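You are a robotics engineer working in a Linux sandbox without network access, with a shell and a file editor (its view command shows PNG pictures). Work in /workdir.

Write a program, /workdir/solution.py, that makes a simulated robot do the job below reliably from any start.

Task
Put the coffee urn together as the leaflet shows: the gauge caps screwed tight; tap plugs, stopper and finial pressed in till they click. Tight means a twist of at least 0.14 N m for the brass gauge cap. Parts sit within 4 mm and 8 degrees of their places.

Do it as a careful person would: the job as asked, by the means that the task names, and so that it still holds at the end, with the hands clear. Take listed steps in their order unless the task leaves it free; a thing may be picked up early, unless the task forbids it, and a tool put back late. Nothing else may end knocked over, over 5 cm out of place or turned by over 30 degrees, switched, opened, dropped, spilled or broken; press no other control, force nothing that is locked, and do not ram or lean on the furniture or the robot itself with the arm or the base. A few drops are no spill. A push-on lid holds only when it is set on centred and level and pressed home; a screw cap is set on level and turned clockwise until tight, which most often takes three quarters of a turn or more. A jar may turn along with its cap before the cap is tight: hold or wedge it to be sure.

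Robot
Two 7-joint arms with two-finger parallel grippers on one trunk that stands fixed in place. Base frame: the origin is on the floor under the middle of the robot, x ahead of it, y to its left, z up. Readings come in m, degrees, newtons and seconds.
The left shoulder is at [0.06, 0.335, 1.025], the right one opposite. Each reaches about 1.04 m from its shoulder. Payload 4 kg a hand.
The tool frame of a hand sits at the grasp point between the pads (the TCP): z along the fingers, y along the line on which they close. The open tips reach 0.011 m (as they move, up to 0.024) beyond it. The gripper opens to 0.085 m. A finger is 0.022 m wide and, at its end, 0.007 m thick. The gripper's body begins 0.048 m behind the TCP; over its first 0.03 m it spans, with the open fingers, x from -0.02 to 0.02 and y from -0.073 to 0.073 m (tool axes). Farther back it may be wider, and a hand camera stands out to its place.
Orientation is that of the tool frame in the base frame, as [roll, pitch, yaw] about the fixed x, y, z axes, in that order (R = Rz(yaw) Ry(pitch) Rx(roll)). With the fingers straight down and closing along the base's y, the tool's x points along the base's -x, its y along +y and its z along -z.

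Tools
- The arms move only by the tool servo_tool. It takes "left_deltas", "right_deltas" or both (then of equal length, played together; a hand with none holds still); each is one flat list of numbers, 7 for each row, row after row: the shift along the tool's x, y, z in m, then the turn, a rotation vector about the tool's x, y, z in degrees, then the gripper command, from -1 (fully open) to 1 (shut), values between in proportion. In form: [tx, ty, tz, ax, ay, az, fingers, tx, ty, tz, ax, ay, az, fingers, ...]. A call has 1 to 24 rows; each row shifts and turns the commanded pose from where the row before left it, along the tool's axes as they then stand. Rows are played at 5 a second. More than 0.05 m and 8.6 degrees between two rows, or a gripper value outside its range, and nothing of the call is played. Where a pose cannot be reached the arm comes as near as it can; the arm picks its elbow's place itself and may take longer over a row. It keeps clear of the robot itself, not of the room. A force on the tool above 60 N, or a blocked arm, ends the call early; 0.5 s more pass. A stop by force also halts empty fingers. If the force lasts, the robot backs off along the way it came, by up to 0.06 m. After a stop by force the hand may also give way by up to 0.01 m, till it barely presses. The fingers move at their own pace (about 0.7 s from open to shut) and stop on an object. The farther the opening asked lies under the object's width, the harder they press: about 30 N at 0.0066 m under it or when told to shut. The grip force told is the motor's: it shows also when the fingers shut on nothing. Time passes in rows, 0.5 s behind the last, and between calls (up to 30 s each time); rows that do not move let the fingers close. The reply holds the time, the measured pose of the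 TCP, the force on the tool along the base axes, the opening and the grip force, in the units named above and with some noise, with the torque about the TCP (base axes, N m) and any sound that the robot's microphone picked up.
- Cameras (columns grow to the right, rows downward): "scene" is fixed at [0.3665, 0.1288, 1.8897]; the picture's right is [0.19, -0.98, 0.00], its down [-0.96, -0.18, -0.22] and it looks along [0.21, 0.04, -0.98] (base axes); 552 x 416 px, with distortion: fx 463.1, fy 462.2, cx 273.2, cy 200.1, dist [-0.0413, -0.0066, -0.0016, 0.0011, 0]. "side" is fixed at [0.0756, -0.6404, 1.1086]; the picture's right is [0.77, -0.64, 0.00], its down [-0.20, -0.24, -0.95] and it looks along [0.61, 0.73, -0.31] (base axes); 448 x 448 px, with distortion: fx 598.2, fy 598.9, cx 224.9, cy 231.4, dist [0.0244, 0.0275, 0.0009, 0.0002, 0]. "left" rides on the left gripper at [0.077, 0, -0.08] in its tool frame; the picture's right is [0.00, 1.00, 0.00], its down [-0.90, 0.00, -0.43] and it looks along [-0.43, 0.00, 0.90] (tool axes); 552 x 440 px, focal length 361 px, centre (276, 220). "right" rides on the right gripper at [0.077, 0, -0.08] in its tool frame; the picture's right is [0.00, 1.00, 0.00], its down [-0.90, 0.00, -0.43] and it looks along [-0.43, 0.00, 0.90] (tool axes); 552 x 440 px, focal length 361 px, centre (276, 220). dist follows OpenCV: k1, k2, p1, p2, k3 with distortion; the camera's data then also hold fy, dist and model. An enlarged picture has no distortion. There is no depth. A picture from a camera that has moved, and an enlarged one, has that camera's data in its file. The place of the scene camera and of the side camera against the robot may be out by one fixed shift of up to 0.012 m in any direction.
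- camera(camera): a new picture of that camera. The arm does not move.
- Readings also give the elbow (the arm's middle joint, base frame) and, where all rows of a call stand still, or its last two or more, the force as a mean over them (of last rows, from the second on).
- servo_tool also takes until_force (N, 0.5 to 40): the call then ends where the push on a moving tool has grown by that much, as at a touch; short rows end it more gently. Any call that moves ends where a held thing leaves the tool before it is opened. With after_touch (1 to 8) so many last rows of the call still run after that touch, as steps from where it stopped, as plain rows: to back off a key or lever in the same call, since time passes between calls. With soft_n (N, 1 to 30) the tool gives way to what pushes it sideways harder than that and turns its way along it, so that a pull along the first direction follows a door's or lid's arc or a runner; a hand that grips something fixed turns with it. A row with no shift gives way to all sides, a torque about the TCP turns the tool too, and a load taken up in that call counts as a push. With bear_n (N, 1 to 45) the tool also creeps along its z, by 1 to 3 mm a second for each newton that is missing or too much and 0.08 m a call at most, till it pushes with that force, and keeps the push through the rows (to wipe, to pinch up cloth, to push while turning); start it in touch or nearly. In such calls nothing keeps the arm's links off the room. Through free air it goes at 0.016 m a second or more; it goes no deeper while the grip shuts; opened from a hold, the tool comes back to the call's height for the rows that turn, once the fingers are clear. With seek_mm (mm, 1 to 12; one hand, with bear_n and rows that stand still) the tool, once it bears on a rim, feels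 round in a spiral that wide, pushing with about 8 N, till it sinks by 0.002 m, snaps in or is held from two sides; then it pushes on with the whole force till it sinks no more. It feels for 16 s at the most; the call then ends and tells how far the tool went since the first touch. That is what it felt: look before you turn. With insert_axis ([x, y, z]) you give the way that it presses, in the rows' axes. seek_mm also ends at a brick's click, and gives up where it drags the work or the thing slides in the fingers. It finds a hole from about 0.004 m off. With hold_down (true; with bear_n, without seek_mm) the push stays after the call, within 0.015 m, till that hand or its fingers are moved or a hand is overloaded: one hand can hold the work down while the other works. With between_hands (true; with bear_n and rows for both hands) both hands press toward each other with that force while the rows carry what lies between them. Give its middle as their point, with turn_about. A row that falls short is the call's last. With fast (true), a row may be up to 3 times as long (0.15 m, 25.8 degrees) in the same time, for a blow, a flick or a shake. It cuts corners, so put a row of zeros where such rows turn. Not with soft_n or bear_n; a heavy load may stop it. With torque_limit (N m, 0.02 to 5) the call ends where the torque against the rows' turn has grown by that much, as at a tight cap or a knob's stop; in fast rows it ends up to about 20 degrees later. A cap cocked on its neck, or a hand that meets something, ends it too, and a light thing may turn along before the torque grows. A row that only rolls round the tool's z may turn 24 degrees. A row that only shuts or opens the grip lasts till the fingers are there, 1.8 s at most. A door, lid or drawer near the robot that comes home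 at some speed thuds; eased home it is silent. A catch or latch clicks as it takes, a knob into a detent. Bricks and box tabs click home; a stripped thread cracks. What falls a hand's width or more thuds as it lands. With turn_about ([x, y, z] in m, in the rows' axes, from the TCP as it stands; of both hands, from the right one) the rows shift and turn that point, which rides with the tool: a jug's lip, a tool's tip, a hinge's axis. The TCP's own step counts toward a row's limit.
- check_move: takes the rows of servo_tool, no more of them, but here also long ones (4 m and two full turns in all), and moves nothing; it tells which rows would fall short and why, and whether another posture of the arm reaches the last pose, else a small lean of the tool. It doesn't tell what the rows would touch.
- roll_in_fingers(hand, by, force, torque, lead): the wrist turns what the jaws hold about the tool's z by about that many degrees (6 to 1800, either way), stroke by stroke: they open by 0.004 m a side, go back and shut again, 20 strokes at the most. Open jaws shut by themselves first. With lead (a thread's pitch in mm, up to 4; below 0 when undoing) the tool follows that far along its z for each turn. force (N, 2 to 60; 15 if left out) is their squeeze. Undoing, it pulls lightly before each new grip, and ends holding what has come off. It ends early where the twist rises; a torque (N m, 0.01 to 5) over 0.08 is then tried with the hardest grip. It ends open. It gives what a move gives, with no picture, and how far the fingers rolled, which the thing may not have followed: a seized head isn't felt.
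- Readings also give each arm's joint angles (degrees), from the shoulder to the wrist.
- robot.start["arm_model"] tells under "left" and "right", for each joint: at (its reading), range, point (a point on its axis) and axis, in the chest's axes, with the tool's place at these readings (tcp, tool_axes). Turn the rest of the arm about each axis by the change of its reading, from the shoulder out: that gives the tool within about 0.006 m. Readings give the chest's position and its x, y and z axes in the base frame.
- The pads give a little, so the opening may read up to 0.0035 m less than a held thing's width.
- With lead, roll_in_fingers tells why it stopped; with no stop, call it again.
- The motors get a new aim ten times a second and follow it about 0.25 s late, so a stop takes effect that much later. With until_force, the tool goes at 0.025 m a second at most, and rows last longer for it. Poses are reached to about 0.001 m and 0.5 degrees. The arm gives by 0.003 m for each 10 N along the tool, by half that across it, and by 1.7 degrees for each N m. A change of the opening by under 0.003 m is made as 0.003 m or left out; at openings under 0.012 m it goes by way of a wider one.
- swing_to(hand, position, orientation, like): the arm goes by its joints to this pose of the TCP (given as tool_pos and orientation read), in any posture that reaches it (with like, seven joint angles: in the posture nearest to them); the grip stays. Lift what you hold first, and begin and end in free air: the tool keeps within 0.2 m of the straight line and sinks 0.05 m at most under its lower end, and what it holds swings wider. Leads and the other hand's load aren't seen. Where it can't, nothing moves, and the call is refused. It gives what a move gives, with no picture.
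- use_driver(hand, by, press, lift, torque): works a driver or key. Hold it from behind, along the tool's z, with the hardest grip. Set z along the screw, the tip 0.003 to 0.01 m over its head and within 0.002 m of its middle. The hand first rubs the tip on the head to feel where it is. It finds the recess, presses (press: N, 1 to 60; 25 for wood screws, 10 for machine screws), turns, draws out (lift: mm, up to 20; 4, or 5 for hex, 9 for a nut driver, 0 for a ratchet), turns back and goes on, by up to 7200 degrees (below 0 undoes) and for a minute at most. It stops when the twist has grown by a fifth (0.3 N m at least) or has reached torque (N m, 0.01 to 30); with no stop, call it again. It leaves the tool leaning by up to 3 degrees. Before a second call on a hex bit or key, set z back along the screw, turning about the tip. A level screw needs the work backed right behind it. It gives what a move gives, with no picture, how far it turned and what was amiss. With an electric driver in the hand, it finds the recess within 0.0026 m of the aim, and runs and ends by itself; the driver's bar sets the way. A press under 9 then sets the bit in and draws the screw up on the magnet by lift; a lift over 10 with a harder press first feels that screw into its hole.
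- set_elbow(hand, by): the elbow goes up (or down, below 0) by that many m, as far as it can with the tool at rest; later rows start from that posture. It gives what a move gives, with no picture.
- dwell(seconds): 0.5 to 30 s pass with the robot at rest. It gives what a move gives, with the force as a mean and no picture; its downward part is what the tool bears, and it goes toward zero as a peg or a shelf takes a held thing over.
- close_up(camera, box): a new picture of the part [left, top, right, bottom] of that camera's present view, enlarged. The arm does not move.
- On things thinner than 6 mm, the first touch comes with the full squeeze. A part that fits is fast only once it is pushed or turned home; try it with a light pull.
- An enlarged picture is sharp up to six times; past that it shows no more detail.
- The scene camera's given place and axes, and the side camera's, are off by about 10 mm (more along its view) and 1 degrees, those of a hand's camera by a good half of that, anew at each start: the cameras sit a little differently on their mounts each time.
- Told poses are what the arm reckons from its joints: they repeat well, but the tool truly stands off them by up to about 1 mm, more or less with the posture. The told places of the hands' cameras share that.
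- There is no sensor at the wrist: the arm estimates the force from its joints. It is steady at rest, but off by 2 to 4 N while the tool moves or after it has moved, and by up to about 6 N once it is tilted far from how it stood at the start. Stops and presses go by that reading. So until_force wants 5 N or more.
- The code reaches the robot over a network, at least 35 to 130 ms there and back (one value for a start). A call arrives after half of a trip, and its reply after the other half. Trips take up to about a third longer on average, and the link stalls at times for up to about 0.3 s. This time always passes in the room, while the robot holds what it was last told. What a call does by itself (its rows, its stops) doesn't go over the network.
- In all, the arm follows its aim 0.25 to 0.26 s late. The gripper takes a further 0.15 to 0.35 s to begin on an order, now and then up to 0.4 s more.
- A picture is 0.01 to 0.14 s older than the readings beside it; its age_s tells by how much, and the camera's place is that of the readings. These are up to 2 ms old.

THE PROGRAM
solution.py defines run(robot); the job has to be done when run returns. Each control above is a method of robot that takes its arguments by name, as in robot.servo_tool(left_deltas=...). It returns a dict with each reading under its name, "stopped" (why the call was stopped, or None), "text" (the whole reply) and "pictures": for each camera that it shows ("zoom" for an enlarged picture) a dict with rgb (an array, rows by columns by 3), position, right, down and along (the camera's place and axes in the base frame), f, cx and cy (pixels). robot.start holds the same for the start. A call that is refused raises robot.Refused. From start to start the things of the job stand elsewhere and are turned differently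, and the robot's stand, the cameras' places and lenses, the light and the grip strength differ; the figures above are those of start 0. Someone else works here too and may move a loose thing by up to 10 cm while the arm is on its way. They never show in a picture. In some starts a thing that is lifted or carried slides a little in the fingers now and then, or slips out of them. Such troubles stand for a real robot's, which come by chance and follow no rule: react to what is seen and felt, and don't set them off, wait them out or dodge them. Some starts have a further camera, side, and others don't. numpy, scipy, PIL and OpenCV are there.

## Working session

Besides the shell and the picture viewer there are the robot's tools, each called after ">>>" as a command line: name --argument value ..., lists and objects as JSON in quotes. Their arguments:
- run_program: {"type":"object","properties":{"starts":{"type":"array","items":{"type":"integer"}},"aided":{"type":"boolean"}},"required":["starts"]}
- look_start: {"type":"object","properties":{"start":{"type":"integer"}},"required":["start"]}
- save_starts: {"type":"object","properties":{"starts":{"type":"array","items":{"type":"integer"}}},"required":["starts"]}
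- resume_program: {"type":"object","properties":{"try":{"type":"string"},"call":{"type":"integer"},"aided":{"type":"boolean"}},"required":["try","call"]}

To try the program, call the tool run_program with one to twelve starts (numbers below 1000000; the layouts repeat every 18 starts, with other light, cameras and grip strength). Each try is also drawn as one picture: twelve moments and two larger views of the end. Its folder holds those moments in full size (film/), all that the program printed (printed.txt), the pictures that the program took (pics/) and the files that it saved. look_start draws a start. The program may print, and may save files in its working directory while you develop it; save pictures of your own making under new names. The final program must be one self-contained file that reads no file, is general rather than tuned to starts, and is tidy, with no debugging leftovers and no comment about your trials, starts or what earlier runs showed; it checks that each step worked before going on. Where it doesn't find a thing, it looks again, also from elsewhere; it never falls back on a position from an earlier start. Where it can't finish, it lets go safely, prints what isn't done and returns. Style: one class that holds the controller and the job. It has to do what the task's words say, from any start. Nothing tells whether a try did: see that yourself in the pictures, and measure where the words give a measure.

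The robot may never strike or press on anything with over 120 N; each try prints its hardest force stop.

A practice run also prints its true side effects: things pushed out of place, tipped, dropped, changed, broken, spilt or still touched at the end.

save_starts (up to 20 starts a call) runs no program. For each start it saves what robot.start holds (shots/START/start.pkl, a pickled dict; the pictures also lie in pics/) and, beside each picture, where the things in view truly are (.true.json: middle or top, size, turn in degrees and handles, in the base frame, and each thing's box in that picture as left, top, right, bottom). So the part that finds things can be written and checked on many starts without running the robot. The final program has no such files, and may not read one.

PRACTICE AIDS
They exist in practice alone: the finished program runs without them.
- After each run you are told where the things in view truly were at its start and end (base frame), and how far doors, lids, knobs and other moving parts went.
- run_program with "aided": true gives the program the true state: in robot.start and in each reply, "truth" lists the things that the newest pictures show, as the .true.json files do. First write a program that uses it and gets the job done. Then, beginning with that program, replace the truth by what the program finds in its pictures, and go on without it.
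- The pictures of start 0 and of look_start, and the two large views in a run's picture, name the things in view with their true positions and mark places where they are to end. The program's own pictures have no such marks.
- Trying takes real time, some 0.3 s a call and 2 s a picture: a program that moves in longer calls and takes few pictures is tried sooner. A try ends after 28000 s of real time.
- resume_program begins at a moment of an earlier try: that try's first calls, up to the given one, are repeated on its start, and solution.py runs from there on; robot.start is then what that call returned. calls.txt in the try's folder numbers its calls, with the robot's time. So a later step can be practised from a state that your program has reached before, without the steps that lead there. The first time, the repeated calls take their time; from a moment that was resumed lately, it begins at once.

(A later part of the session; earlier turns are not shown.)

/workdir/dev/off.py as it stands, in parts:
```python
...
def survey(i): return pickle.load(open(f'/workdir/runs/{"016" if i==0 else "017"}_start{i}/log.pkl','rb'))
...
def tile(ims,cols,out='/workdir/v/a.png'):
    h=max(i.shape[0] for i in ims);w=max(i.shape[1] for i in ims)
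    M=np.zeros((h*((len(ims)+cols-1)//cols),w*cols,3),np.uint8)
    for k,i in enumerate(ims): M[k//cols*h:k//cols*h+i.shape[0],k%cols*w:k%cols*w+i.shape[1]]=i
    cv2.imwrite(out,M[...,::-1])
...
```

View /workdir/v/a.png

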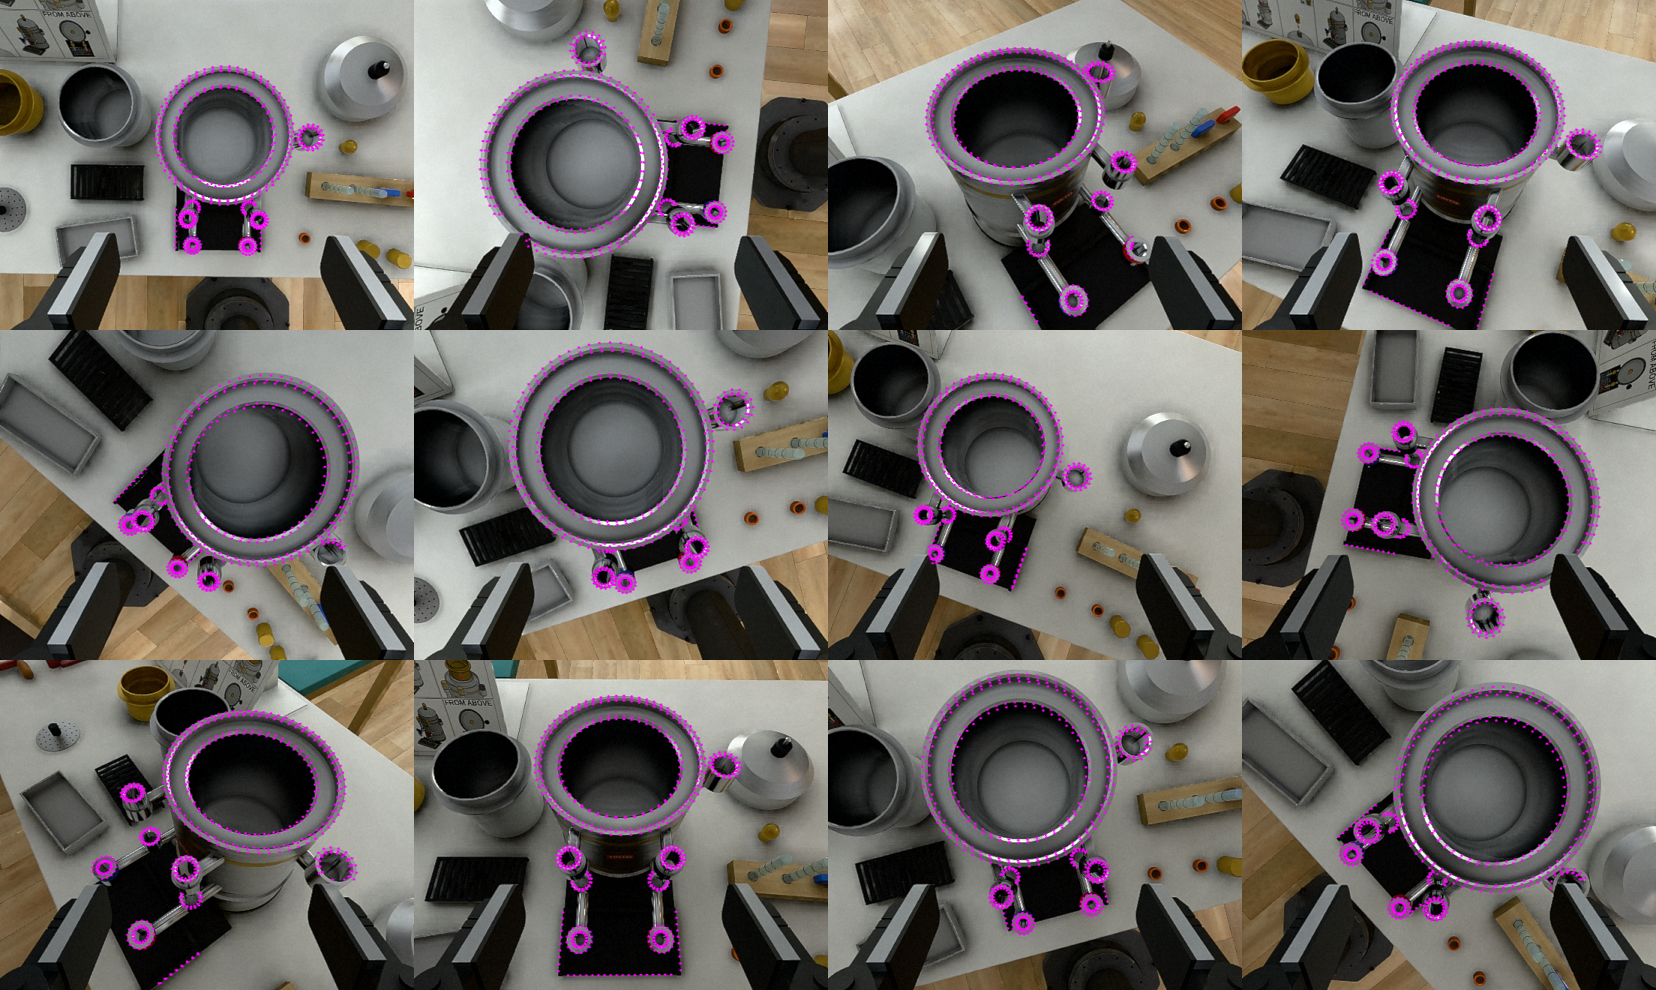

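```bash
cd /workdir && ls && ls src dev tools runs && cat src/a_geometry.py src/b_models.py src/c_vision.py
```

```text
dev
pics
runs
shots
solution.py
src
start0
tools
v
dev:
b2.py
ba.py
base.py
cams0.pkl
e1.py
e2.py
e3.py
e4.py
geo.py
m1.py
m2.py
m3.py
m4.py
m5.py
m6.py
mount.py
mount2.py
off.py
s1.py
t1.py
t2.py
t3.py
t4.py
t5.py
t6.py
t7.py
truth0.pkl
u1.py
urn0.pkl
urn1.pkl
urn2.pkl

runs:
001_start0
003_start0
004_start0
005_start0
006_start0
007_start0
008_start0
009_start0
010_start0
011_start0
012_start0
013_start0
014_start0
015_start0
016_start0
017_start1
017_start10
017_start11
017_start12
017_start2
017_start3
017_start4
017_start5
017_start6
017_start7
017_start8
017_start9

src:
a_geometry.py
b_models.py
c_vision.py

tools:
last.sh
lp.py
mont.py
from types import SimpleNamespace

import cv2
import numpy as np
from scipy.spatial.transform import Rotation

UP = np.array([0.0, 0.0, 1.0])


# ---------------------------------------------------------------- poses (4 x 4 matrices, mm)

def pose_of(position=(0, 0, 0), rotation=None):
    pose = np.eye(4)
    pose[:3, 3] = position
    if rotation is not None:
        pose[:3, :3] = rotation
    return pose


def turned(degrees):
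    """Rotation matrix of a rotation vector given in degrees."""
    return cv2.Rodrigues(np.radians(np.asarray(degrees, float)))[0]


def upright(x=0.0, y=0.0, z=0.0, yaw=0.0):
    return pose_of((x, y, z), turned(UP * yaw))


def nudged(pose, change, pivot=(0, 0, 0)):
    """The pose shifted and turned about a pivot, all six numbers along its own axes."""
    rotation = turned(change[3:])
    return pose @ pose_of(np.add(change[:3], pivot) - rotation @ pivot, rotation)


def shifted(pose, offset):
    return pose_of(offset) @ pose


def inverse(pose):
    return pose_of(-pose[:3, 3] @ pose[:3, :3], pose[:3, :3].T)


def apply(pose, points):
    return np.asarray(points, float) @ pose[:3, :3].T + pose[:3, 3]


def yaw_of(pose):
    return np.degrees(np.arctan2(pose[1, 0], pose[0, 0]))


def lean_of(pose):
    return np.degrees(np.arccos(np.clip(pose[2, 2], -1, 1)))


def gap_between(a, b):
    """Distance (mm) and angle (degrees) from one pose to another."""
    turn = Rotation.from_matrix(a[:3, :3].T @ b[:3, :3])
    return np.linalg.norm(a[:3, 3] - b[:3, 3]), np.degrees(turn.magnitude())


def hand_axes(heading, tilt):
    """Fingers down and tilted toward the heading, with the camera on the far, upper side."""
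    return turned(UP * heading) @ turned((0, -tilt, 0)) @ np.diag([1.0, -1.0, -1.0])


# ---------------------------------------------------------------- shapes

def shape(rings=(), lines=(), sides=(), tubes=(), boxes=(), colour=None, spots=()):
    """A thing in its own frame, with the origin under its middle and z up.

    Seen as edges: rings (z, radius[, x, y]), lines (from, to) and the outlines of round
    sides (z0, radius0, z1, radius1). Solid: tubes (z0, z1, outer, inner[, x, y]) and
    boxes (x0, x1, y0, y1, z0, z1). The spots are points of its surface that show its colour.
    """
    def table(rows, width):
        return np.array([tuple(r) + (0,) * (width - len(r)) for r in rows], float).reshape(-1, width)
    return SimpleNamespace(rings=table(rings, 4), lines=np.array(lines, float).reshape(-1, 2, 3),
                           sides=table(sides, 4), tubes=table(tubes, 6), boxes=table(boxes, 6),
                           colour=colour, spots=table(spots, 3))


def circle(z, radius, count=12):
    angles = np.arange(count) * 2 * np.pi / count
    return [(radius * np.cos(a), radius * np.sin(a), z) for a in angles]


def frame(x0, x1, y0, y1, z):
    corners = [(x0, y0, z), (x1, y0, z), (x1, y1, z), (x0, y1, z)]
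    return [(corners[i - 1], corners[i]) for i in range(4)]


def edge_points(form, eye, spacing):
    """Points along the edges of a shape as seen from the eye, and the edges' directions."""
    points, directions, lines = [], [], list(form.lines)
    for z, radius, x, y in form.rings:
        count = int(np.clip(2 * np.pi * radius / spacing, 16, 120))
        angles = (np.arange(count) + 0.5) * 2 * np.pi / count
        points.append(np.c_[x + radius * np.cos(angles), y + radius * np.sin(angles), np.full(count, z)])
        directions.append(np.c_[-np.sin(angles), np.cos(angles), np.zeros(count)])
    for z0, r0, z1, r1 in form.sides:
        cosine = (r0 + (r1 - r0) * (eye[2] - z0) / (z1 - z0)) / max(np.hypot(*eye[:2]), 1e-6)
        if abs(cosine) < 0.95:
            for a in np.arctan2(eye[1], eye[0]) + np.array([-1, 1]) * np.arccos(cosine):
                lines.append(np.array([(r * np.cos(a), r * np.sin(a), z) for z, r in ((z0, r0), (z1, r1))]))
    for start, end in lines:
        length = np.linalg.norm(end - start)
        along = (end - start) / length
        sight = (eye - start) / np.linalg.norm(eye - start)
        count = int(np.clip(length * np.linalg.norm(np.cross(along, sight)) / spacing + 0.5, 0, 50))
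        points.append(start + np.outer((np.arange(count) + 0.5) / max(count, 1), end - start))
        directions.append(np.tile(along, (count, 1)))
    return np.vstack(points), np.vstack(directions)


def hidden(form, points, eye, margin):
    """Which points the shape's solids, grown by the margin, hide from the eye."""
    rays = eye - points
    rays = np.where(np.abs(rays) < 1e-9, 1e-9, rays)
    result = np.zeros(len(points), bool)
    for z0, z1, outer, inner, x, y in form.tubes:
        ends = (np.array([[z0 - margin], [z1 + margin]]) - points[:, 2]) / rays[:, 2]
        first, last = np.maximum(ends.min(0), 0), np.minimum(ends.max(0), 1)
        flat, way = points[:, :2] - (x, y), rays[:, :2]
        nearest = np.clip(-(flat * way).sum(1) / (way * way).sum(1), first, last)
        radii = np.linalg.norm(flat + np.array([first, nearest, last])[..., None] * way, axis=2)
        result |= (first < last) & (radii[1] < outer + margin) & (radii.max(0) > (inner - margin) * (inner > 0))
    for box in form.boxes:
        ends = (np.array([box[0::2] - margin, box[1::2] + margin])[:, None] - points) / rays
        result |= np.maximum(ends.min(0).max(1), 0) < np.minimum(ends.max(0).min(1), 1)
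    return result


EDGE_CONTRAST = 0.035
EDGE_NOISE = 0.5


def tip_of(width):
    """How far the finger tips reach beyond the TCP at this opening."""
    return 24.3 - 57.15 + np.sqrt(57.15 ** 2 - (width / 2 - 6.2) ** 2)


def gripper_shape(width):
    """The hand in the tool frame: two fingers with their links, the body, the camera and the wrist."""
    tip, half = tip_of(width), width / 2
    finger = [(-11, 11, half, half + 7, tip - 37.5, tip), (-11, 11, half, half + 13, tip - 37.5, tip - 4),
              (-14, 14, half + 3, half + 20, tip - 42, tip - 28), (-14, 14, half + 3, half + 31, tip - 58, tip - 38),
              (-19, 19, 0, 62 + 0.13 * width, -100, -62), (-19, 19, half + 3, 48 + 0.25 * width, -66, tip - 56)]
    mirrored = [(x0, x1, -y1, -y0, z0, z1) for x0, x1, y0, y1, z0, z1 in finger]
    body = [(-20, 20, -38, 38, -100, -48), (-55, 38, -38, 38, -145, -83), (38, 99, -24, 24, -125, -83),
            (-46, 80, -46, 46, -180, -140), (-48, 48, -48, 48, -350, -180)]
    fingers = shape(boxes=finger + mirrored)
    return fingers, shape(boxes=finger + mirrored + body)


GAUGES = [(-94, 40), (-94, -40)]
TAPS = [(-150, 40), (-150, -40)]
FILLER = (0, -99)

URN = shape(
    rings=[(198, 76.4), (198, 73.2), (196.5, 71.55), (190, 57.8), (187.7, 55.7)]
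    + [(*ring, *at) for at in GAUGES for ring in ((195, 9.6), (195, 7.9), (193.6, 6.6), (116, 10.6), (116, 8.65))]
    + [(*ring, *at) for at in TAPS for ring in ((108, 12.2), (108, 7.65), (106.6, 6.56))]
    + [(*ring, *FILLER) for ring in ((186, 15), (186, 12.27), (184.6, 11.15))],
    lines=[((-190, -70, z), (-190, 70, z)) for z in (0,)]
    + [((-188, y, z), (-110, y, z)) for y in (-76.6, 76.6) for z in (0, 12)],
    tubes=[(0, 190, 75, 58), (190, 198, 76.4, 73.2), (151, 186, 15, 12.3, *FILLER)]
    + [(*tube, *at) for at in GAUGES for tube in ((183, 195, 9.6, 7.9), (167, 183, 11.6, 0), (92, 116, 10.6, 8.7))]
    + [(*tube, *at) for at in TAPS for tube in ((80, 108, 12.2, 7.7), (67, 80, 5, 0))],
    boxes=[(-190, -60, -76.6, 76.6, 0, 4), (-190, -109, 71.5, 76.6, 0, 12), (-190, -109, -76.6, -71.5, 0, 12),
           (-113, -109, -76.6, 76.6, 0, 12), (-140, -60, 34, 46, 88, 100), (-140, -60, -46, -34, 88, 100)])


# ---------------------------------------------------------------- finding shapes in pictures

def pixels(view, pose, points):
    seen = apply(inverse(view.told @ view.mount) @ pose, points)
    return view.centre + view.f * seen[..., :2] / np.maximum(seen[..., 2:], 1.0)


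def pixel_size(view, pose):
    """Millimetres for a pixel at the place of the pose."""
    return max(apply(inverse(view.told @ view.mount), pose[:3, 3])[2], 60.0) / view.f


def sample(image, places):
    """The image at places (..., ..., 2); zero outside it."""
    return cv2.remap(image, (places - 0.5).astype(np.float32), None, cv2.INTER_LINEAR)


def in_sight(view, form, pose, points, others):
    """Which points of the shape show in the picture; others are (shape, pose) that may hide them."""
    eye = (view.told @ view.mount)[:3, 3]
    places = pixels(view, pose, points)
    seen = ((places > 4) & (places < np.array(view.tone.shape[1::-1]) - 4)).all(1)
    seen &= ~hidden(form, points, apply(inverse(pose), eye), -0.4)
    for other, at in [(view.gripper, view.tool), *others]:
        seen &= ~hidden(other, apply(inverse(at) @ pose, points), apply(inverse(at), eye), -0.4)
    return seen


def outline(view, form, pose, spacing, others=()):
    """The edge points of the shape that show in the picture, and their normals there."""
    eye = apply(inverse(pose), (view.told @ view.mount)[:3, 3])
    points, directions = edge_points(form, eye, spacing)
    seen = in_sight(view, form, pose, points, others)
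    points, directions = points[seen], directions[seen]
    along = pixels(view, pose, points + 0.1 * directions) - pixels(view, pose, points)
    along /= np.linalg.norm(along, axis=1, keepdims=True) + 1e-12
    return points, along[:, ::-1] * (1, -1)


def edge_field(view, step):
    """Edge direction (as a doubled angle) times a saturating strength, for a search in steps of so many pixels."""
    step = round(max(step, 0.7) * 2) / 2
    if step not in view.fields:
        sigma = max(0.7, step / 3)
        tone = cv2.GaussianBlur(view.tone, (0, 0), sigma)
        gx, gy = (cv2.Sobel(tone, cv2.CV_32F, dx, 1 - dx, scale=(sigma + 0.5) / 8) for dx in (1, 0))
        xx, yy, xy = ((a * b).sum(2) for a, b in ((gx, gx), (gy, gy), (gx, gy)))
        field = np.dstack([xx - yy, 2 * xy]) / (xx + yy + EDGE_CONTRAST ** 2)[..., None]
        view.fields[step] = cv2.GaussianBlur(field, (0, 0), step / 2.5)
    return view.fields[step]


def match(view, form, pose, shifts, step, others=()):
    """How well the picture's edges agree with the shape at the pose, for each shift along its axes."""
    scale = pixel_size(view, pose)
    points, normals = outline(view, form, pose, max(2 * step, 4 * scale), others)
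    if len(points) < 12:
        return np.zeros(len(shifts))
    doubled = np.c_[normals[:, 0] ** 2 - normals[:, 1] ** 2, 2 * normals[:, 0] * normals[:, 1]]
    found = sample(edge_field(view, step / scale), pixels(view, pose, points + shifts[:, None]))
    return np.einsum('snk,nk->s', found, doubled) / len(points)


def grid(reach, step):
    """Shifts up to the reach along each of three axes."""
    axes = [np.arange(-(r // step), r // step + 1) * step for r in reach]
    return np.stack(np.meshgrid(*axes), -1).reshape(-1, 3).astype(float)


def home_in(view, form, pose, reach, step, turn=0.0, others=()):
    """The best pose within reach (mm along the shape's axes) and turn (degrees), in ever finer steps."""
    reach = np.array(reach, float)
    while True:
        shifts = grid(reach, step)
        count = int(turn / (0.7 * step) + 0.5)
        trials = [pose @ upright(yaw=turn * k / max(count, 1)) for k in range(-count, count + 1)]
        scores = np.array([match(view, form, trial, shifts, step, others) for trial in trials])
        best, shift = np.unravel_index(scores.argmax(), scores.shape)
        pose = trials[best] @ pose_of(shifts[shift])
        if step < 1.2 * pixel_size(view, pose):
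            return pose, scores.max()
        reach, turn, step = np.minimum(reach, 1.01 * step), min(turn, 0.7 * step), step / 2


def nearest_edges(view, form, pose, reach, others=()):
    """For each edge point of the shape, the clearest edge of the picture within reach (mm) across it."""
    scale = pixel_size(view, pose)
    points, normals = outline(view, form, pose, 4 * scale, others)
    if len(points) == 0:
        return SimpleNamespace(points=points, normals=normals, places=normals, scale=scale, count=1)
    places = pixels(view, pose, points)
    width = max(1.5, reach / scale)
    offsets = np.arange(-width - 1, width + 1.01, 0.5)
    across = places[:, None] + offsets[:, None] * normals[:, None]
    along = (normals[:, ::-1] * (1, -1))[:, None]
    profile = sum(sample(view.smooth, across + k * along) for k in (-1.5, 0, 1.5)) / 3
    slope, offsets = np.linalg.norm(profile[:, 2:] - profile[:, :-2], axis=2), offsets[1:-1]
    before, here, after = slope[:, :-2], slope[:, 1:-1], slope[:, 2:]
    merit = np.where((here >= before) & (here > after), here, 0) * np.exp(-(offsets[1:-1] / width) ** 2)
    best = np.arange(len(points)), merit.argmax(1)
    bend = before[best] - 2 * here[best] + after[best] - 1e-9
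    offset = offsets[1:-1][best[1]] + np.clip(0.25 * (before[best] - after[best]) / bend, -0.25, 0.25)
    clear = merit.max(1) > 0.6 * EDGE_CONTRAST
    return SimpleNamespace(points=points[clear], normals=normals[clear], scale=scale, count=len(points),
                           places=(places + offset[:, None] * normals)[clear])


def misfit(view, pose, edges):
    """Millimetres by which each edge point lies beside its edge in the picture."""
    return ((pixels(view, pose, edges.points) - edges.places) * edges.normals).sum(1) * edges.scale


def robust_step(residuals, values, spreads, tolerance):
    """One outlier-proof least-squares step; each value is drawn toward zero by its spread."""
    start = residuals(values)
    free = np.flatnonzero(spreads)
    slopes = np.array([residuals(values + 0.01 * np.eye(len(values))[k]) - start for k in free]).T / 0.01
    prior = 1 / np.asarray(spreads, float)[free] ** 2
    change = np.zeros(len(free))
    for _ in range(8):
        weights = 1 / (1 + ((start + slopes @ change) / tolerance) ** 2) ** 2 / EDGE_NOISE ** 2
        change = -np.linalg.solve((slopes.T * weights) @ slopes + np.diag(prior),
                                  slopes.T @ (weights * start) + prior * values[free])
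    values = values.copy()
    values[free] += change
    return values


def refine(view, form, pose, spreads, others=(), pivot=(0, 0, 0), reaches=(1.0, 0.7, 0.5)):
    """The pose fitted to the picture's edges, and the share of the shape's edges that bear it out."""
    change = np.zeros(6)
    for reach in reaches:
        edges = nearest_edges(view, form, nudged(pose, change, pivot), reach, others)
        if len(edges.points) < 8:
            return pose, 0.0
        tolerance = max(reach, 1.5 * edges.scale) / 2
        change = robust_step(lambda c: misfit(view, nudged(pose, c, pivot), edges), change, spreads, tolerance)
    pose = nudged(pose, change, pivot)
    return pose, (np.abs(misfit(view, pose, edges)) < max(0.3, 0.8 * edges.scale)).sum() / edges.count
```

```bash
cd /workdir && cat dev/b2.py dev/s1.py dev/off.py dev/u1.py; cat tools/last.sh; nproc; free -g
```

```text
import numpy as np, pickle, time, os, cv2
from scipy.spatial.transform import Rotation as Rot
np.set_printoptions(precision=4,suppress=True,linewidth=200)
def rpy(o): return Rot.from_euler('xyz', o, degrees=True).as_matrix()
def hand(yaw,tilt,roll=0.):
    """heading yaw, fingers tilted toward the heading, camera on top/far side"""
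    return (Rot.from_euler('z',yaw,degrees=True)*Rot.from_euler('y',-tilt,degrees=True)*Rot.from_euler('x',roll,degrees=True)).as_matrix()@np.diag([1.,-1,-1])
def tip(w): return 0.0243-0.05715*(1-np.sqrt(1-((w/2-0.0062)/0.05715)**2))
def hd(yaw): return np.array([np.cos(np.radians(yaw)),np.sin(np.radians(yaw)),0])
def grasp(xy,zlow,yaw,tilt,w,a=0.003):
    R=hand(yaw,tilt)
    return np.array([xy[0],xy[1],zlow])-a*hd(yaw)-R@np.array([-0.011,0,tip(w)]),R
def look_pose(target,dist,R):
    cam=np.array(target)-dist*(R@np.array([-0.4295,0,0.903]))
    return cam-R@np.array([0.077,0,-0.08]),R
Z=np.array([0,0,1.])
def U(x,y,z): return np.array([0.7154+x/1000,0.1088+y/1000,0.72+z/1000])
class Dev:
    def __init__(s, robot):
        s.r=robot; s.last=robot.start; s.log=[]; s.dt=0
        s.g={h:-1. for h in('left','right')}
        s.truth=robot.start.get('truth'); s.cmd={}
        for h in('left','right'): s.sync(h)
    def sync(s,h): s.cmd[h]=s.pose(h)
    def pose(s,h):
        return np.array(s.last[h+'_tool_pos']), rpy(s.last[h+'_orientation'])
    def call(s,name,**k):
        t=time.time()
        r=getattr(s.r,name)(**k)
        s.dt=time.time()-t
        if 'left_tool_pos' in r: s.last=r
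        if r.get('truth'): s.truth=r['truth']
        return r
    def rows(s,p0,R0,p1,R1,g,step=0.04,turn=8.,n=None):
        rv=Rot.from_matrix(R0.T@R1).as_rotvec()
        if n is None: n=int(max(1,np.ceil(np.linalg.norm(p1-p0)/step),np.ceil(np.degrees(np.linalg.norm(rv))/turn)))
        return [[*((R0@Rot.from_rotvec(rv*i/n).as_matrix()).T@(p1-p0)/n),*np.degrees(rv/n),g] for i in range(n)]
    def go(s,h,p=None,R=None,w=None,d=None,step=0.04,turn=8.,hold=0,quiet=False,**k):
        p0,R0=s.cmd[h]
        if R is None: R=R0
        if p is None: p=p0
        if d is not None: p=p+np.array(d)
        if w is not None: s.g[h]=float(np.clip(1-2*w/0.085,-1,1))
        p=np.array(p,float)
        rows=s.rows(p0,R0,p,R,s.g[h],step,turn)+[[0,0,0,0,0,0,s.g[h]]]*hold
        s.cmd[h]=(p,R)
        for i in range(0,len(rows),24):
            r=s.call('servo_tool',**{h+'_deltas':[float(x) for row in rows[i:i+24] for x in row]},**k)
            if r['stopped']: break
        if not quiet or r['stopped'] or 'reach' in r['text']: s.show(h,r,p,R)
        if r['stopped'] and "on the row's line" in r['text'] and np.linalg.norm(p-p0)>1e-4:
            u=(s.pose(h)[0]-p0)@(p-p0)/((p-p0)@(p-p0)); s.cmd[h]=(p0+u*(p-p0),R)
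        elif r['stopped'] or 'bear_n' in k or 'soft_n' in k or 'out of reach' in r['text']: s.sync(h)
        return r
    def swing(s,h,p,R,like=None):
        k={} if like is None else dict(like=like)
        r=s.call('swing_to',hand=h,position=[float(x) for x in p],orientation=[float(x) for x in Rot.from_matrix(R).as_euler('xyz',degrees=True)],**k)
        s.cmd[h]=(np.array(p,float),R); s.show(h,r,p,R); print('   joints',r[h+'_joint angles']); return r
    def show(s,h,r,p=None,R=None):
        p1,R1=s.pose(h)
        e='' if p is None else f"e{np.round((p1-p)*1000,1)}{np.round(Rot.from_matrix(R1@R.T).as_rotvec(degrees=True),1)}"
        extra=[l for l in r['text'].split('\n') if not l.startswith(('left_','right_','chest','t:')) and 'joints allow' not in l]
        print(f"t={r['t']:.1f} {h[0]} {p1} {e} F={r[h+'_wrist_force']} T={r[h+'_ft_torque']} w={r[h+'_width']} gf={r[h+'_gripper_force']} {[x[:110] if 'stopped in' not in x else x[:20]+x[32:70] for x in extra] or ''}".replace(', ',','))
    def grip(s,h,w,**k): return s.go(h,w=w,**k)
    def dwell(s,h,t=0.5):
        r=s.call('dwell',seconds=t); s.show(h,r,*s.cmd[h]); return r
    def pic(s,cam,box=None,tag=''):
        if box is None: r=s.call('camera',camera=cam); P=r['pictures'][cam]
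        else: r=s.call('close_up',camera=cam,box=[int(b) for b in box]); P=r['pictures']['zoom']
        P=dict(P); P['cam']=cam; P['tag']=tag; P['read']={k:v for k,v in s.last.items() if k not in('pictures','text','arm_model')}; P['truth']=r.get('truth')
        s.log.append(P)
        return P
    def zoom_at(s,cam,X,half,tag=''):
        if cam in('left','right'):
            p,R=s.pose(cam); c=p+R@np.array([0.077,0,-0.08]); A=np.array([[0,1,0],[-0.903,0,-0.4295],[-0.4295,0,0.903]])@R.T; f,cx,cy=361.1,276,220; W,H=552,440
        else:
            P=pickle.load(open('/workdir/shots/0/start.pkl','rb'))['pictures'][cam]; c=P['position'];A=np.array([P['right'],P['down'],P['along']]);f,cx,cy=P['f'],P['cx'],P['cy'];H,W=P['rgb'].shape[:2]
        q=A@(np.array(X)-c); u,v=cx+f*q[0]/q[2],cy+f*q[1]/q[2]; hv=min(f*half/q[2],H/2); hu=hv*W/H
        u=np.clip(u,hu,W-hu); v=np.clip(v,hv,H-hv)
        return s.pic(cam,[max(0,u-hu),max(0,v-hv),min(W,u+hu),min(H,v+hv)],tag)
    def things(s,name): return [t for t in s.truth if name in t['name']]
    def tell(s,*names):
        for n in names:
            for t in s.things(n): print('  ',t['name'],np.round((np.array(t['centre'])-U(0,0,0))*1000,1),t['yaw'],t['tilt'],t['foot_top_z'])
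    def save(s,name='log.pkl'):
        pickle.dump(s.log,open(name,'wb'))
def run(robot):
    import contextlib
    d=Dev(robot)
    with open('out.txt','w') as f, contextlib.redirect_stdout(f):
        try: job(d)
        finally: d.save()

def get(d,name):
    return [t for t in pickle.load(open('/workdir/dev/truth0.pkl','rb')) if name in t['name']]
O=np.array([0.0012,0.001,0])
def pick(d,h,c,zlow,yaw,tilt,w,a,wo,ws=0,lift=0.03,name='',top=0.97):
    p,R=grasp(c,0.72+zlow,yaw,tilt,w,a=a)
    q=p.copy(); q[2]=top
    d.go(h,q,R,w=wo,quiet=True)
    d.go(h,p+0.04*Z,quiet=True); d.pic(h); d.go(h,p,step=0.01,until_force=8)
    d.grip(h,ws)
    d.zoom_at(h,c,0.03); d.zoom_at('side',c,0.06)
    d.go(h,d=lift*Z,step=0.01,until_force=15)
    d.pic(h); d.tell(name)
def camat(c,R): return np.array(c)-R@np.array([0.077,0,-0.08]),R
def wd(h,p,R): return np.linalg.norm(p-0.31*R[:,2]-np.array([0.06,0.335 if h=='left' else -0.335,1.025]))
def job(d):
    like=[0,20,0,100,0,50,0]
    for h,y in(('left',0.36),('right',-0.3)):
        p=d.cmd[h][0].copy(); p[2]=1.12; d.go(h,p,quiet=True)
        d.swing(h,[0.5,y,1.12],hand(0,25),like=like)
    d.pic('scene')
    u=np.array([0.67,0.11,0.87])
    V={'left':[camat([0.68,0.40,1.22],hand(0,25)),camat([0.68,0.12,1.22],hand(0,25)),look_pose(u,0.27,hand(-85,25)),look_pose(u,0.26,hand(-35,55)),look_pose(u,0.27,hand(20,50)),look_pose(u,0.27,hand(45,10)),look_pose(u,0.26,hand(-20,15))],
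       'right':[camat([0.68,-0.16,1.22],hand(0,25)),camat([0.66,0.04,1.2],hand(20,30)),look_pose(u,0.27,hand(100,35)),look_pose(u,0.26,hand(55,55)),look_pose(u,0.27,hand(0,50)),look_pose(u,0.26,hand(-15,25)),look_pose(u,0.25,hand(50,20))]}
    for h,y in(('left',0.4),('right',-0.3)):
        for k,(p,R) in enumerate(V[h]):
            print(h,k,round(wd(h,p,R),3)); d.go(h,p,R,hold=2); print(d.last[h+'_joint angles'])
            d.pic(h,tag=f'{k}')
            if k<2:
                for b in((0,0,276,220),(276,0,552,220),(0,220,276,440),(276,220,552,440)): d.pic(h,b,tag=f'{k}z')
            else: d.pic(h,(92,40,460,333),tag=f'{k}z')
        d.go(h,[0.5,y,1.12],hand(0,25))
import pickle,glob,time,sys
exec(open('/workdir/src/a_geometry.py').read()); exec(open('/workdir/src/b_models.py').read()); exec(open('/workdir/src/c_vision.py').read())
np.set_printoptions(precision=2,suppress=True,linewidth=200)
def mkview(P,mount=None):
    h=P['cam']; u,_,vt=np.linalg.svd(np.array([P['right'],P['down'],P['along']]).T); rd=P['read']
    tone=np.sqrt(P['rgb'].astype(np.float32)/255+0.01)
    tool=pose_of(np.array(rd[h+'_tool_pos'])*1000,Rotation.from_euler('xyz',rd[h+'_orientation'],degrees=True).as_matrix())
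    return SimpleNamespace(rgb=P['rgb'],tone=tone,smooth=cv2.GaussianBlur(tone,(0,0),0.7),fields={},f=P['f'],centre=np.array([P['cx'],P['cy']]),told=pose_of(np.array(P['position'])*1000,u@vt),
        mount=np.eye(4) if mount is None else mount,tool=tool,gripper=gripper_shape(rd[h+'_width']*1000)[0],tag=P['tag'],hand=h,truth=P['truth'],width=rd[h+'_width']*1000)
def survey(i): return pickle.load(open(f'/workdir/runs/{"016" if i==0 else "017"}_start{i}/log.pkl','rb'))
def draw(v,items,sc=1.0,others=(),crop=None,sp=5):
    im=cv2.resize(v.rgb,None,fx=sc,fy=sc,interpolation=cv2.INTER_CUBIC)
    for form,pose in items:
        X,n=outline(v,form,pose,sp*pixel_size(v,pose)/sc,others)
        for u in pixels(v,pose,X)*sc-.5: cv2.circle(im,(int(u[0]*16),int(u[1]*16)),10,(255,0,255),-1,cv2.LINE_AA,4)
    if crop is not None:
        c=(pixels(v,np.eye(4),np.array(crop[0],float))*sc).astype(int); r=crop[1]; im=cv2.copyMakeBorder(im,2*r,2*r,2*r,2*r,0); c=np.clip(c,-r,np.array(im.shape[1::-1])-3*r-1); im=im[c[1]+r:c[1]+3*r,c[0]+r:c[0]+3*r]
    return im
def tile(ims,cols,out='/workdir/v/a.png'):
    h=max(i.shape[0] for i in ims);w=max(i.shape[1] for i in ims)
    M=np.zeros((h*((len(ims)+cols-1)//cols),w*cols,3),np.uint8)
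    for k,i in enumerate(ims): M[k//cols*h:k//cols*h+i.shape[0],k%cols*w:k%cols*w+i.shape[1]]=i
    cv2.imwrite(out,M[...,::-1])
def label(im,s):
    im=np.ascontiguousarray(im); cv2.putText(im,s,(2,12),0,0.4,(255,255,0),1); return im
exec(open('/workdir/dev/off.py').read())
ims=[]
for i in range(13):
    L=survey(i)
    for h in('left','right'):
        V=[mkview(P) for P in L if P['cam']==h and P['tag'] in '123456']
        out=[]
        for v in V:
            t=time.time()
            p,s=home_in(v,URN,upright(717,110,720),(21,21,15),3,turn=3)
            p2,q=refine(v,URN,p,[3,3,3,1,1,1],pivot=(-50,0,170))
            out.append(f"{p2[:3,3]-[717,110,720]} {s:.2f} {q:.2f}")
            if i==0: ims.append(draw(v,[(URN,p2)],0.75))
        print(i,h,' | '.join(out),round(time.time()-t,1))
tile(ims,4)
#!/bin/bash
# prints the newest run's text and makes a montage
R=$(ls -d /workdir/runs/* | tail -1); echo $R; grep -v '^\.\.\.\.' $R/out.txt | cut -c1-300 | tail -n +${1:-1}
python3 /workdir/tools/lp.py $R/log.pkl /workdir/v/a.png ${2:-5} ${3:-0.6} $4
2
               total        used        free      shared  buff/cache   available
Mem:               3           0           2           0           0           3
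Swap:              0           0           0
```

```bash
cd /workdir && cat > /tmp/a.py <<'E'
exec(open('/workdir/dev/off.py').read())
L=survey(3)
ims=[P['rgb'] for P in L if P['tag'] in('0','1','3')]
tile(ims,3)
print([(P['cam'],P['tag'],P['rgb'].shape) for P in L[:8]])
for t in L[1]['truth'] or []: print(t)
E
python3 /tmp/a.py | cut -c1-400; ls shots; ls shots/0 shots/0/pics
```

```text
[('scene', '', (416, 552, 3)), ('left', '0', (440, 552, 3)), ('left', '0z', (440, 552, 3)), ('left', '0z', (440, 552, 3)), ('left', '0z', (440, 552, 3)), ('left', '0z', (440, 552, 3)), ('left', '1', (440, 552, 3)), ('left', '1z', (440, 552, 3))]
{'name': 'inner coffee pot', 'centre': [0.767, 0.283, 0.78], 'size': [0.126, 0.126, 0.12], 'yaw': -97.0, 'tilt': 0, 'foot_top_z': [0.72, 0.84]}
{'name': 'brass filter basket', 'centre': [0.746, 0.465, 0.75], 'size': [0.112, 0.112, 0.061], 'yaw': -83.0, 'tilt': 0, 'foot_top_z': [0.72, 0.781]}
{'name': 'water spreader', 'centre': [0.554, 0.45, 0.733], 'size': [0.083, 0.083, 0.026], 'yaw': -66.0, 'tilt': 0, 'foot_top_z': [0.72, 0.746]}
{'name': 'domed urn lid', 'centre': [0.847, -0.133, 0.765], 'size': [0.14, 0.14, 0.091], 'yaw': -87.0, 'tilt': 0, 'foot_top_z': [0.72, 0.811]}
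{'name': 'urn drip tray', 'centre': [0.553, 0.281, 0.73], 'size': [0.14, 0.072, 0.02], 'yaw': -93.0, 'tilt': 0, 'foot_top_z': [0.72, 0.74]}
{'name': 'black drip grid', 'centre': [0.645, 0.3, 0.734], 'size': [0.132, 0.064, 0.028], 'yaw': -90.0, 'tilt': 0, 'foot_top_z': [0.72, 0.748]}
{'name': 'gauge glass', 'centre': [0.651, -0.047, 0.777], 'size': [0.012, 0.012, 0.105], 'yaw': -89.0, 'tilt': 0, 'foot_top_z': [0.725, 0.83]}
{'name': 'orange gauge seal', 'centre': [0.56, -0.052, 0.724], 'size': [0.019, 0.019, 0.009], 'yaw': -119.0, 'tilt': 0, 'foot_top_z': [0.72, 0.729]}
{'name': 'gauge glass', 'centre': [0.652, -0.094, 0.777], 'size': [0.012, 0.012, 0.105], 'yaw': -89.0, 'tilt': 0, 'foot_top_z': [0.725, 0.83]}
{'name': 'orange gauge seal', 'centre': [0.519, -0.081, 0.724], 'size': [0.019, 0.019, 0.009], 'yaw': -83.0, 'tilt': 0, 'foot_top_z': [0.72, 0.729]}
{'name': 'brass finial', 'centre': [0.712, -0.086, 0.738], 'size': [0.025, 0.025, 0.037], 'yaw': -114.0, 'tilt': 0, 'foot_top_z': [0.72, 0.757]}
{'name': 'brass gauge cap', 'centre': [0.533, -0.16, 0.734], 'size': [0.028, 0.028, 0.028], 'yaw': -80.0, 'tilt': 0, 'foot_top_z': [0.72, 0.748]}
{'name': 'blue tap plug', 'centre': [0.652, -0.144, 0.748], 'size': [0.036, 0.017, 0.042], 'yaw': -89.0, 'tilt': 0, 'foot_top_z': [0.727, 0.769]}
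{'name': 'brass gauge cap', 'centre': [0.653, -0.276, 0.734], 'size': [0.028, 0.028, 0.028], 'yaw': -96.0, 'tilt': 0, 'foot_top_z': [0.72, 0.748]}
{'name': 'red tap plug', 'centre': [0.653, -0.2, 0.748], 'size': [0.036, 0.017, 0.042], 'yaw': -89.0, 'tilt': 0, 'foot_top_z': [0.727, 0.769]}
{'name': 'black filler stopper', 'centre': [0.524, -0.211, 0.734], 'size': [0.03, 0.03, 0.028], 'yaw': -90.0, 'tilt': 0, 'foot_top_z': [0.72, 0.748]}
0
1
10
11
12
13
14
15
16
17
2
3
4
5
6
7
8
9
shots/0:
pics
start.pkl

shots/0/pics:
000_left.json
000_left.png
000_left.true.json
000_right.json
000_right.png
000_right.true.json
000_scene.json
000_scene.png
000_scene.true.json
000_side.json
000_side.png
000_side.true.json
```

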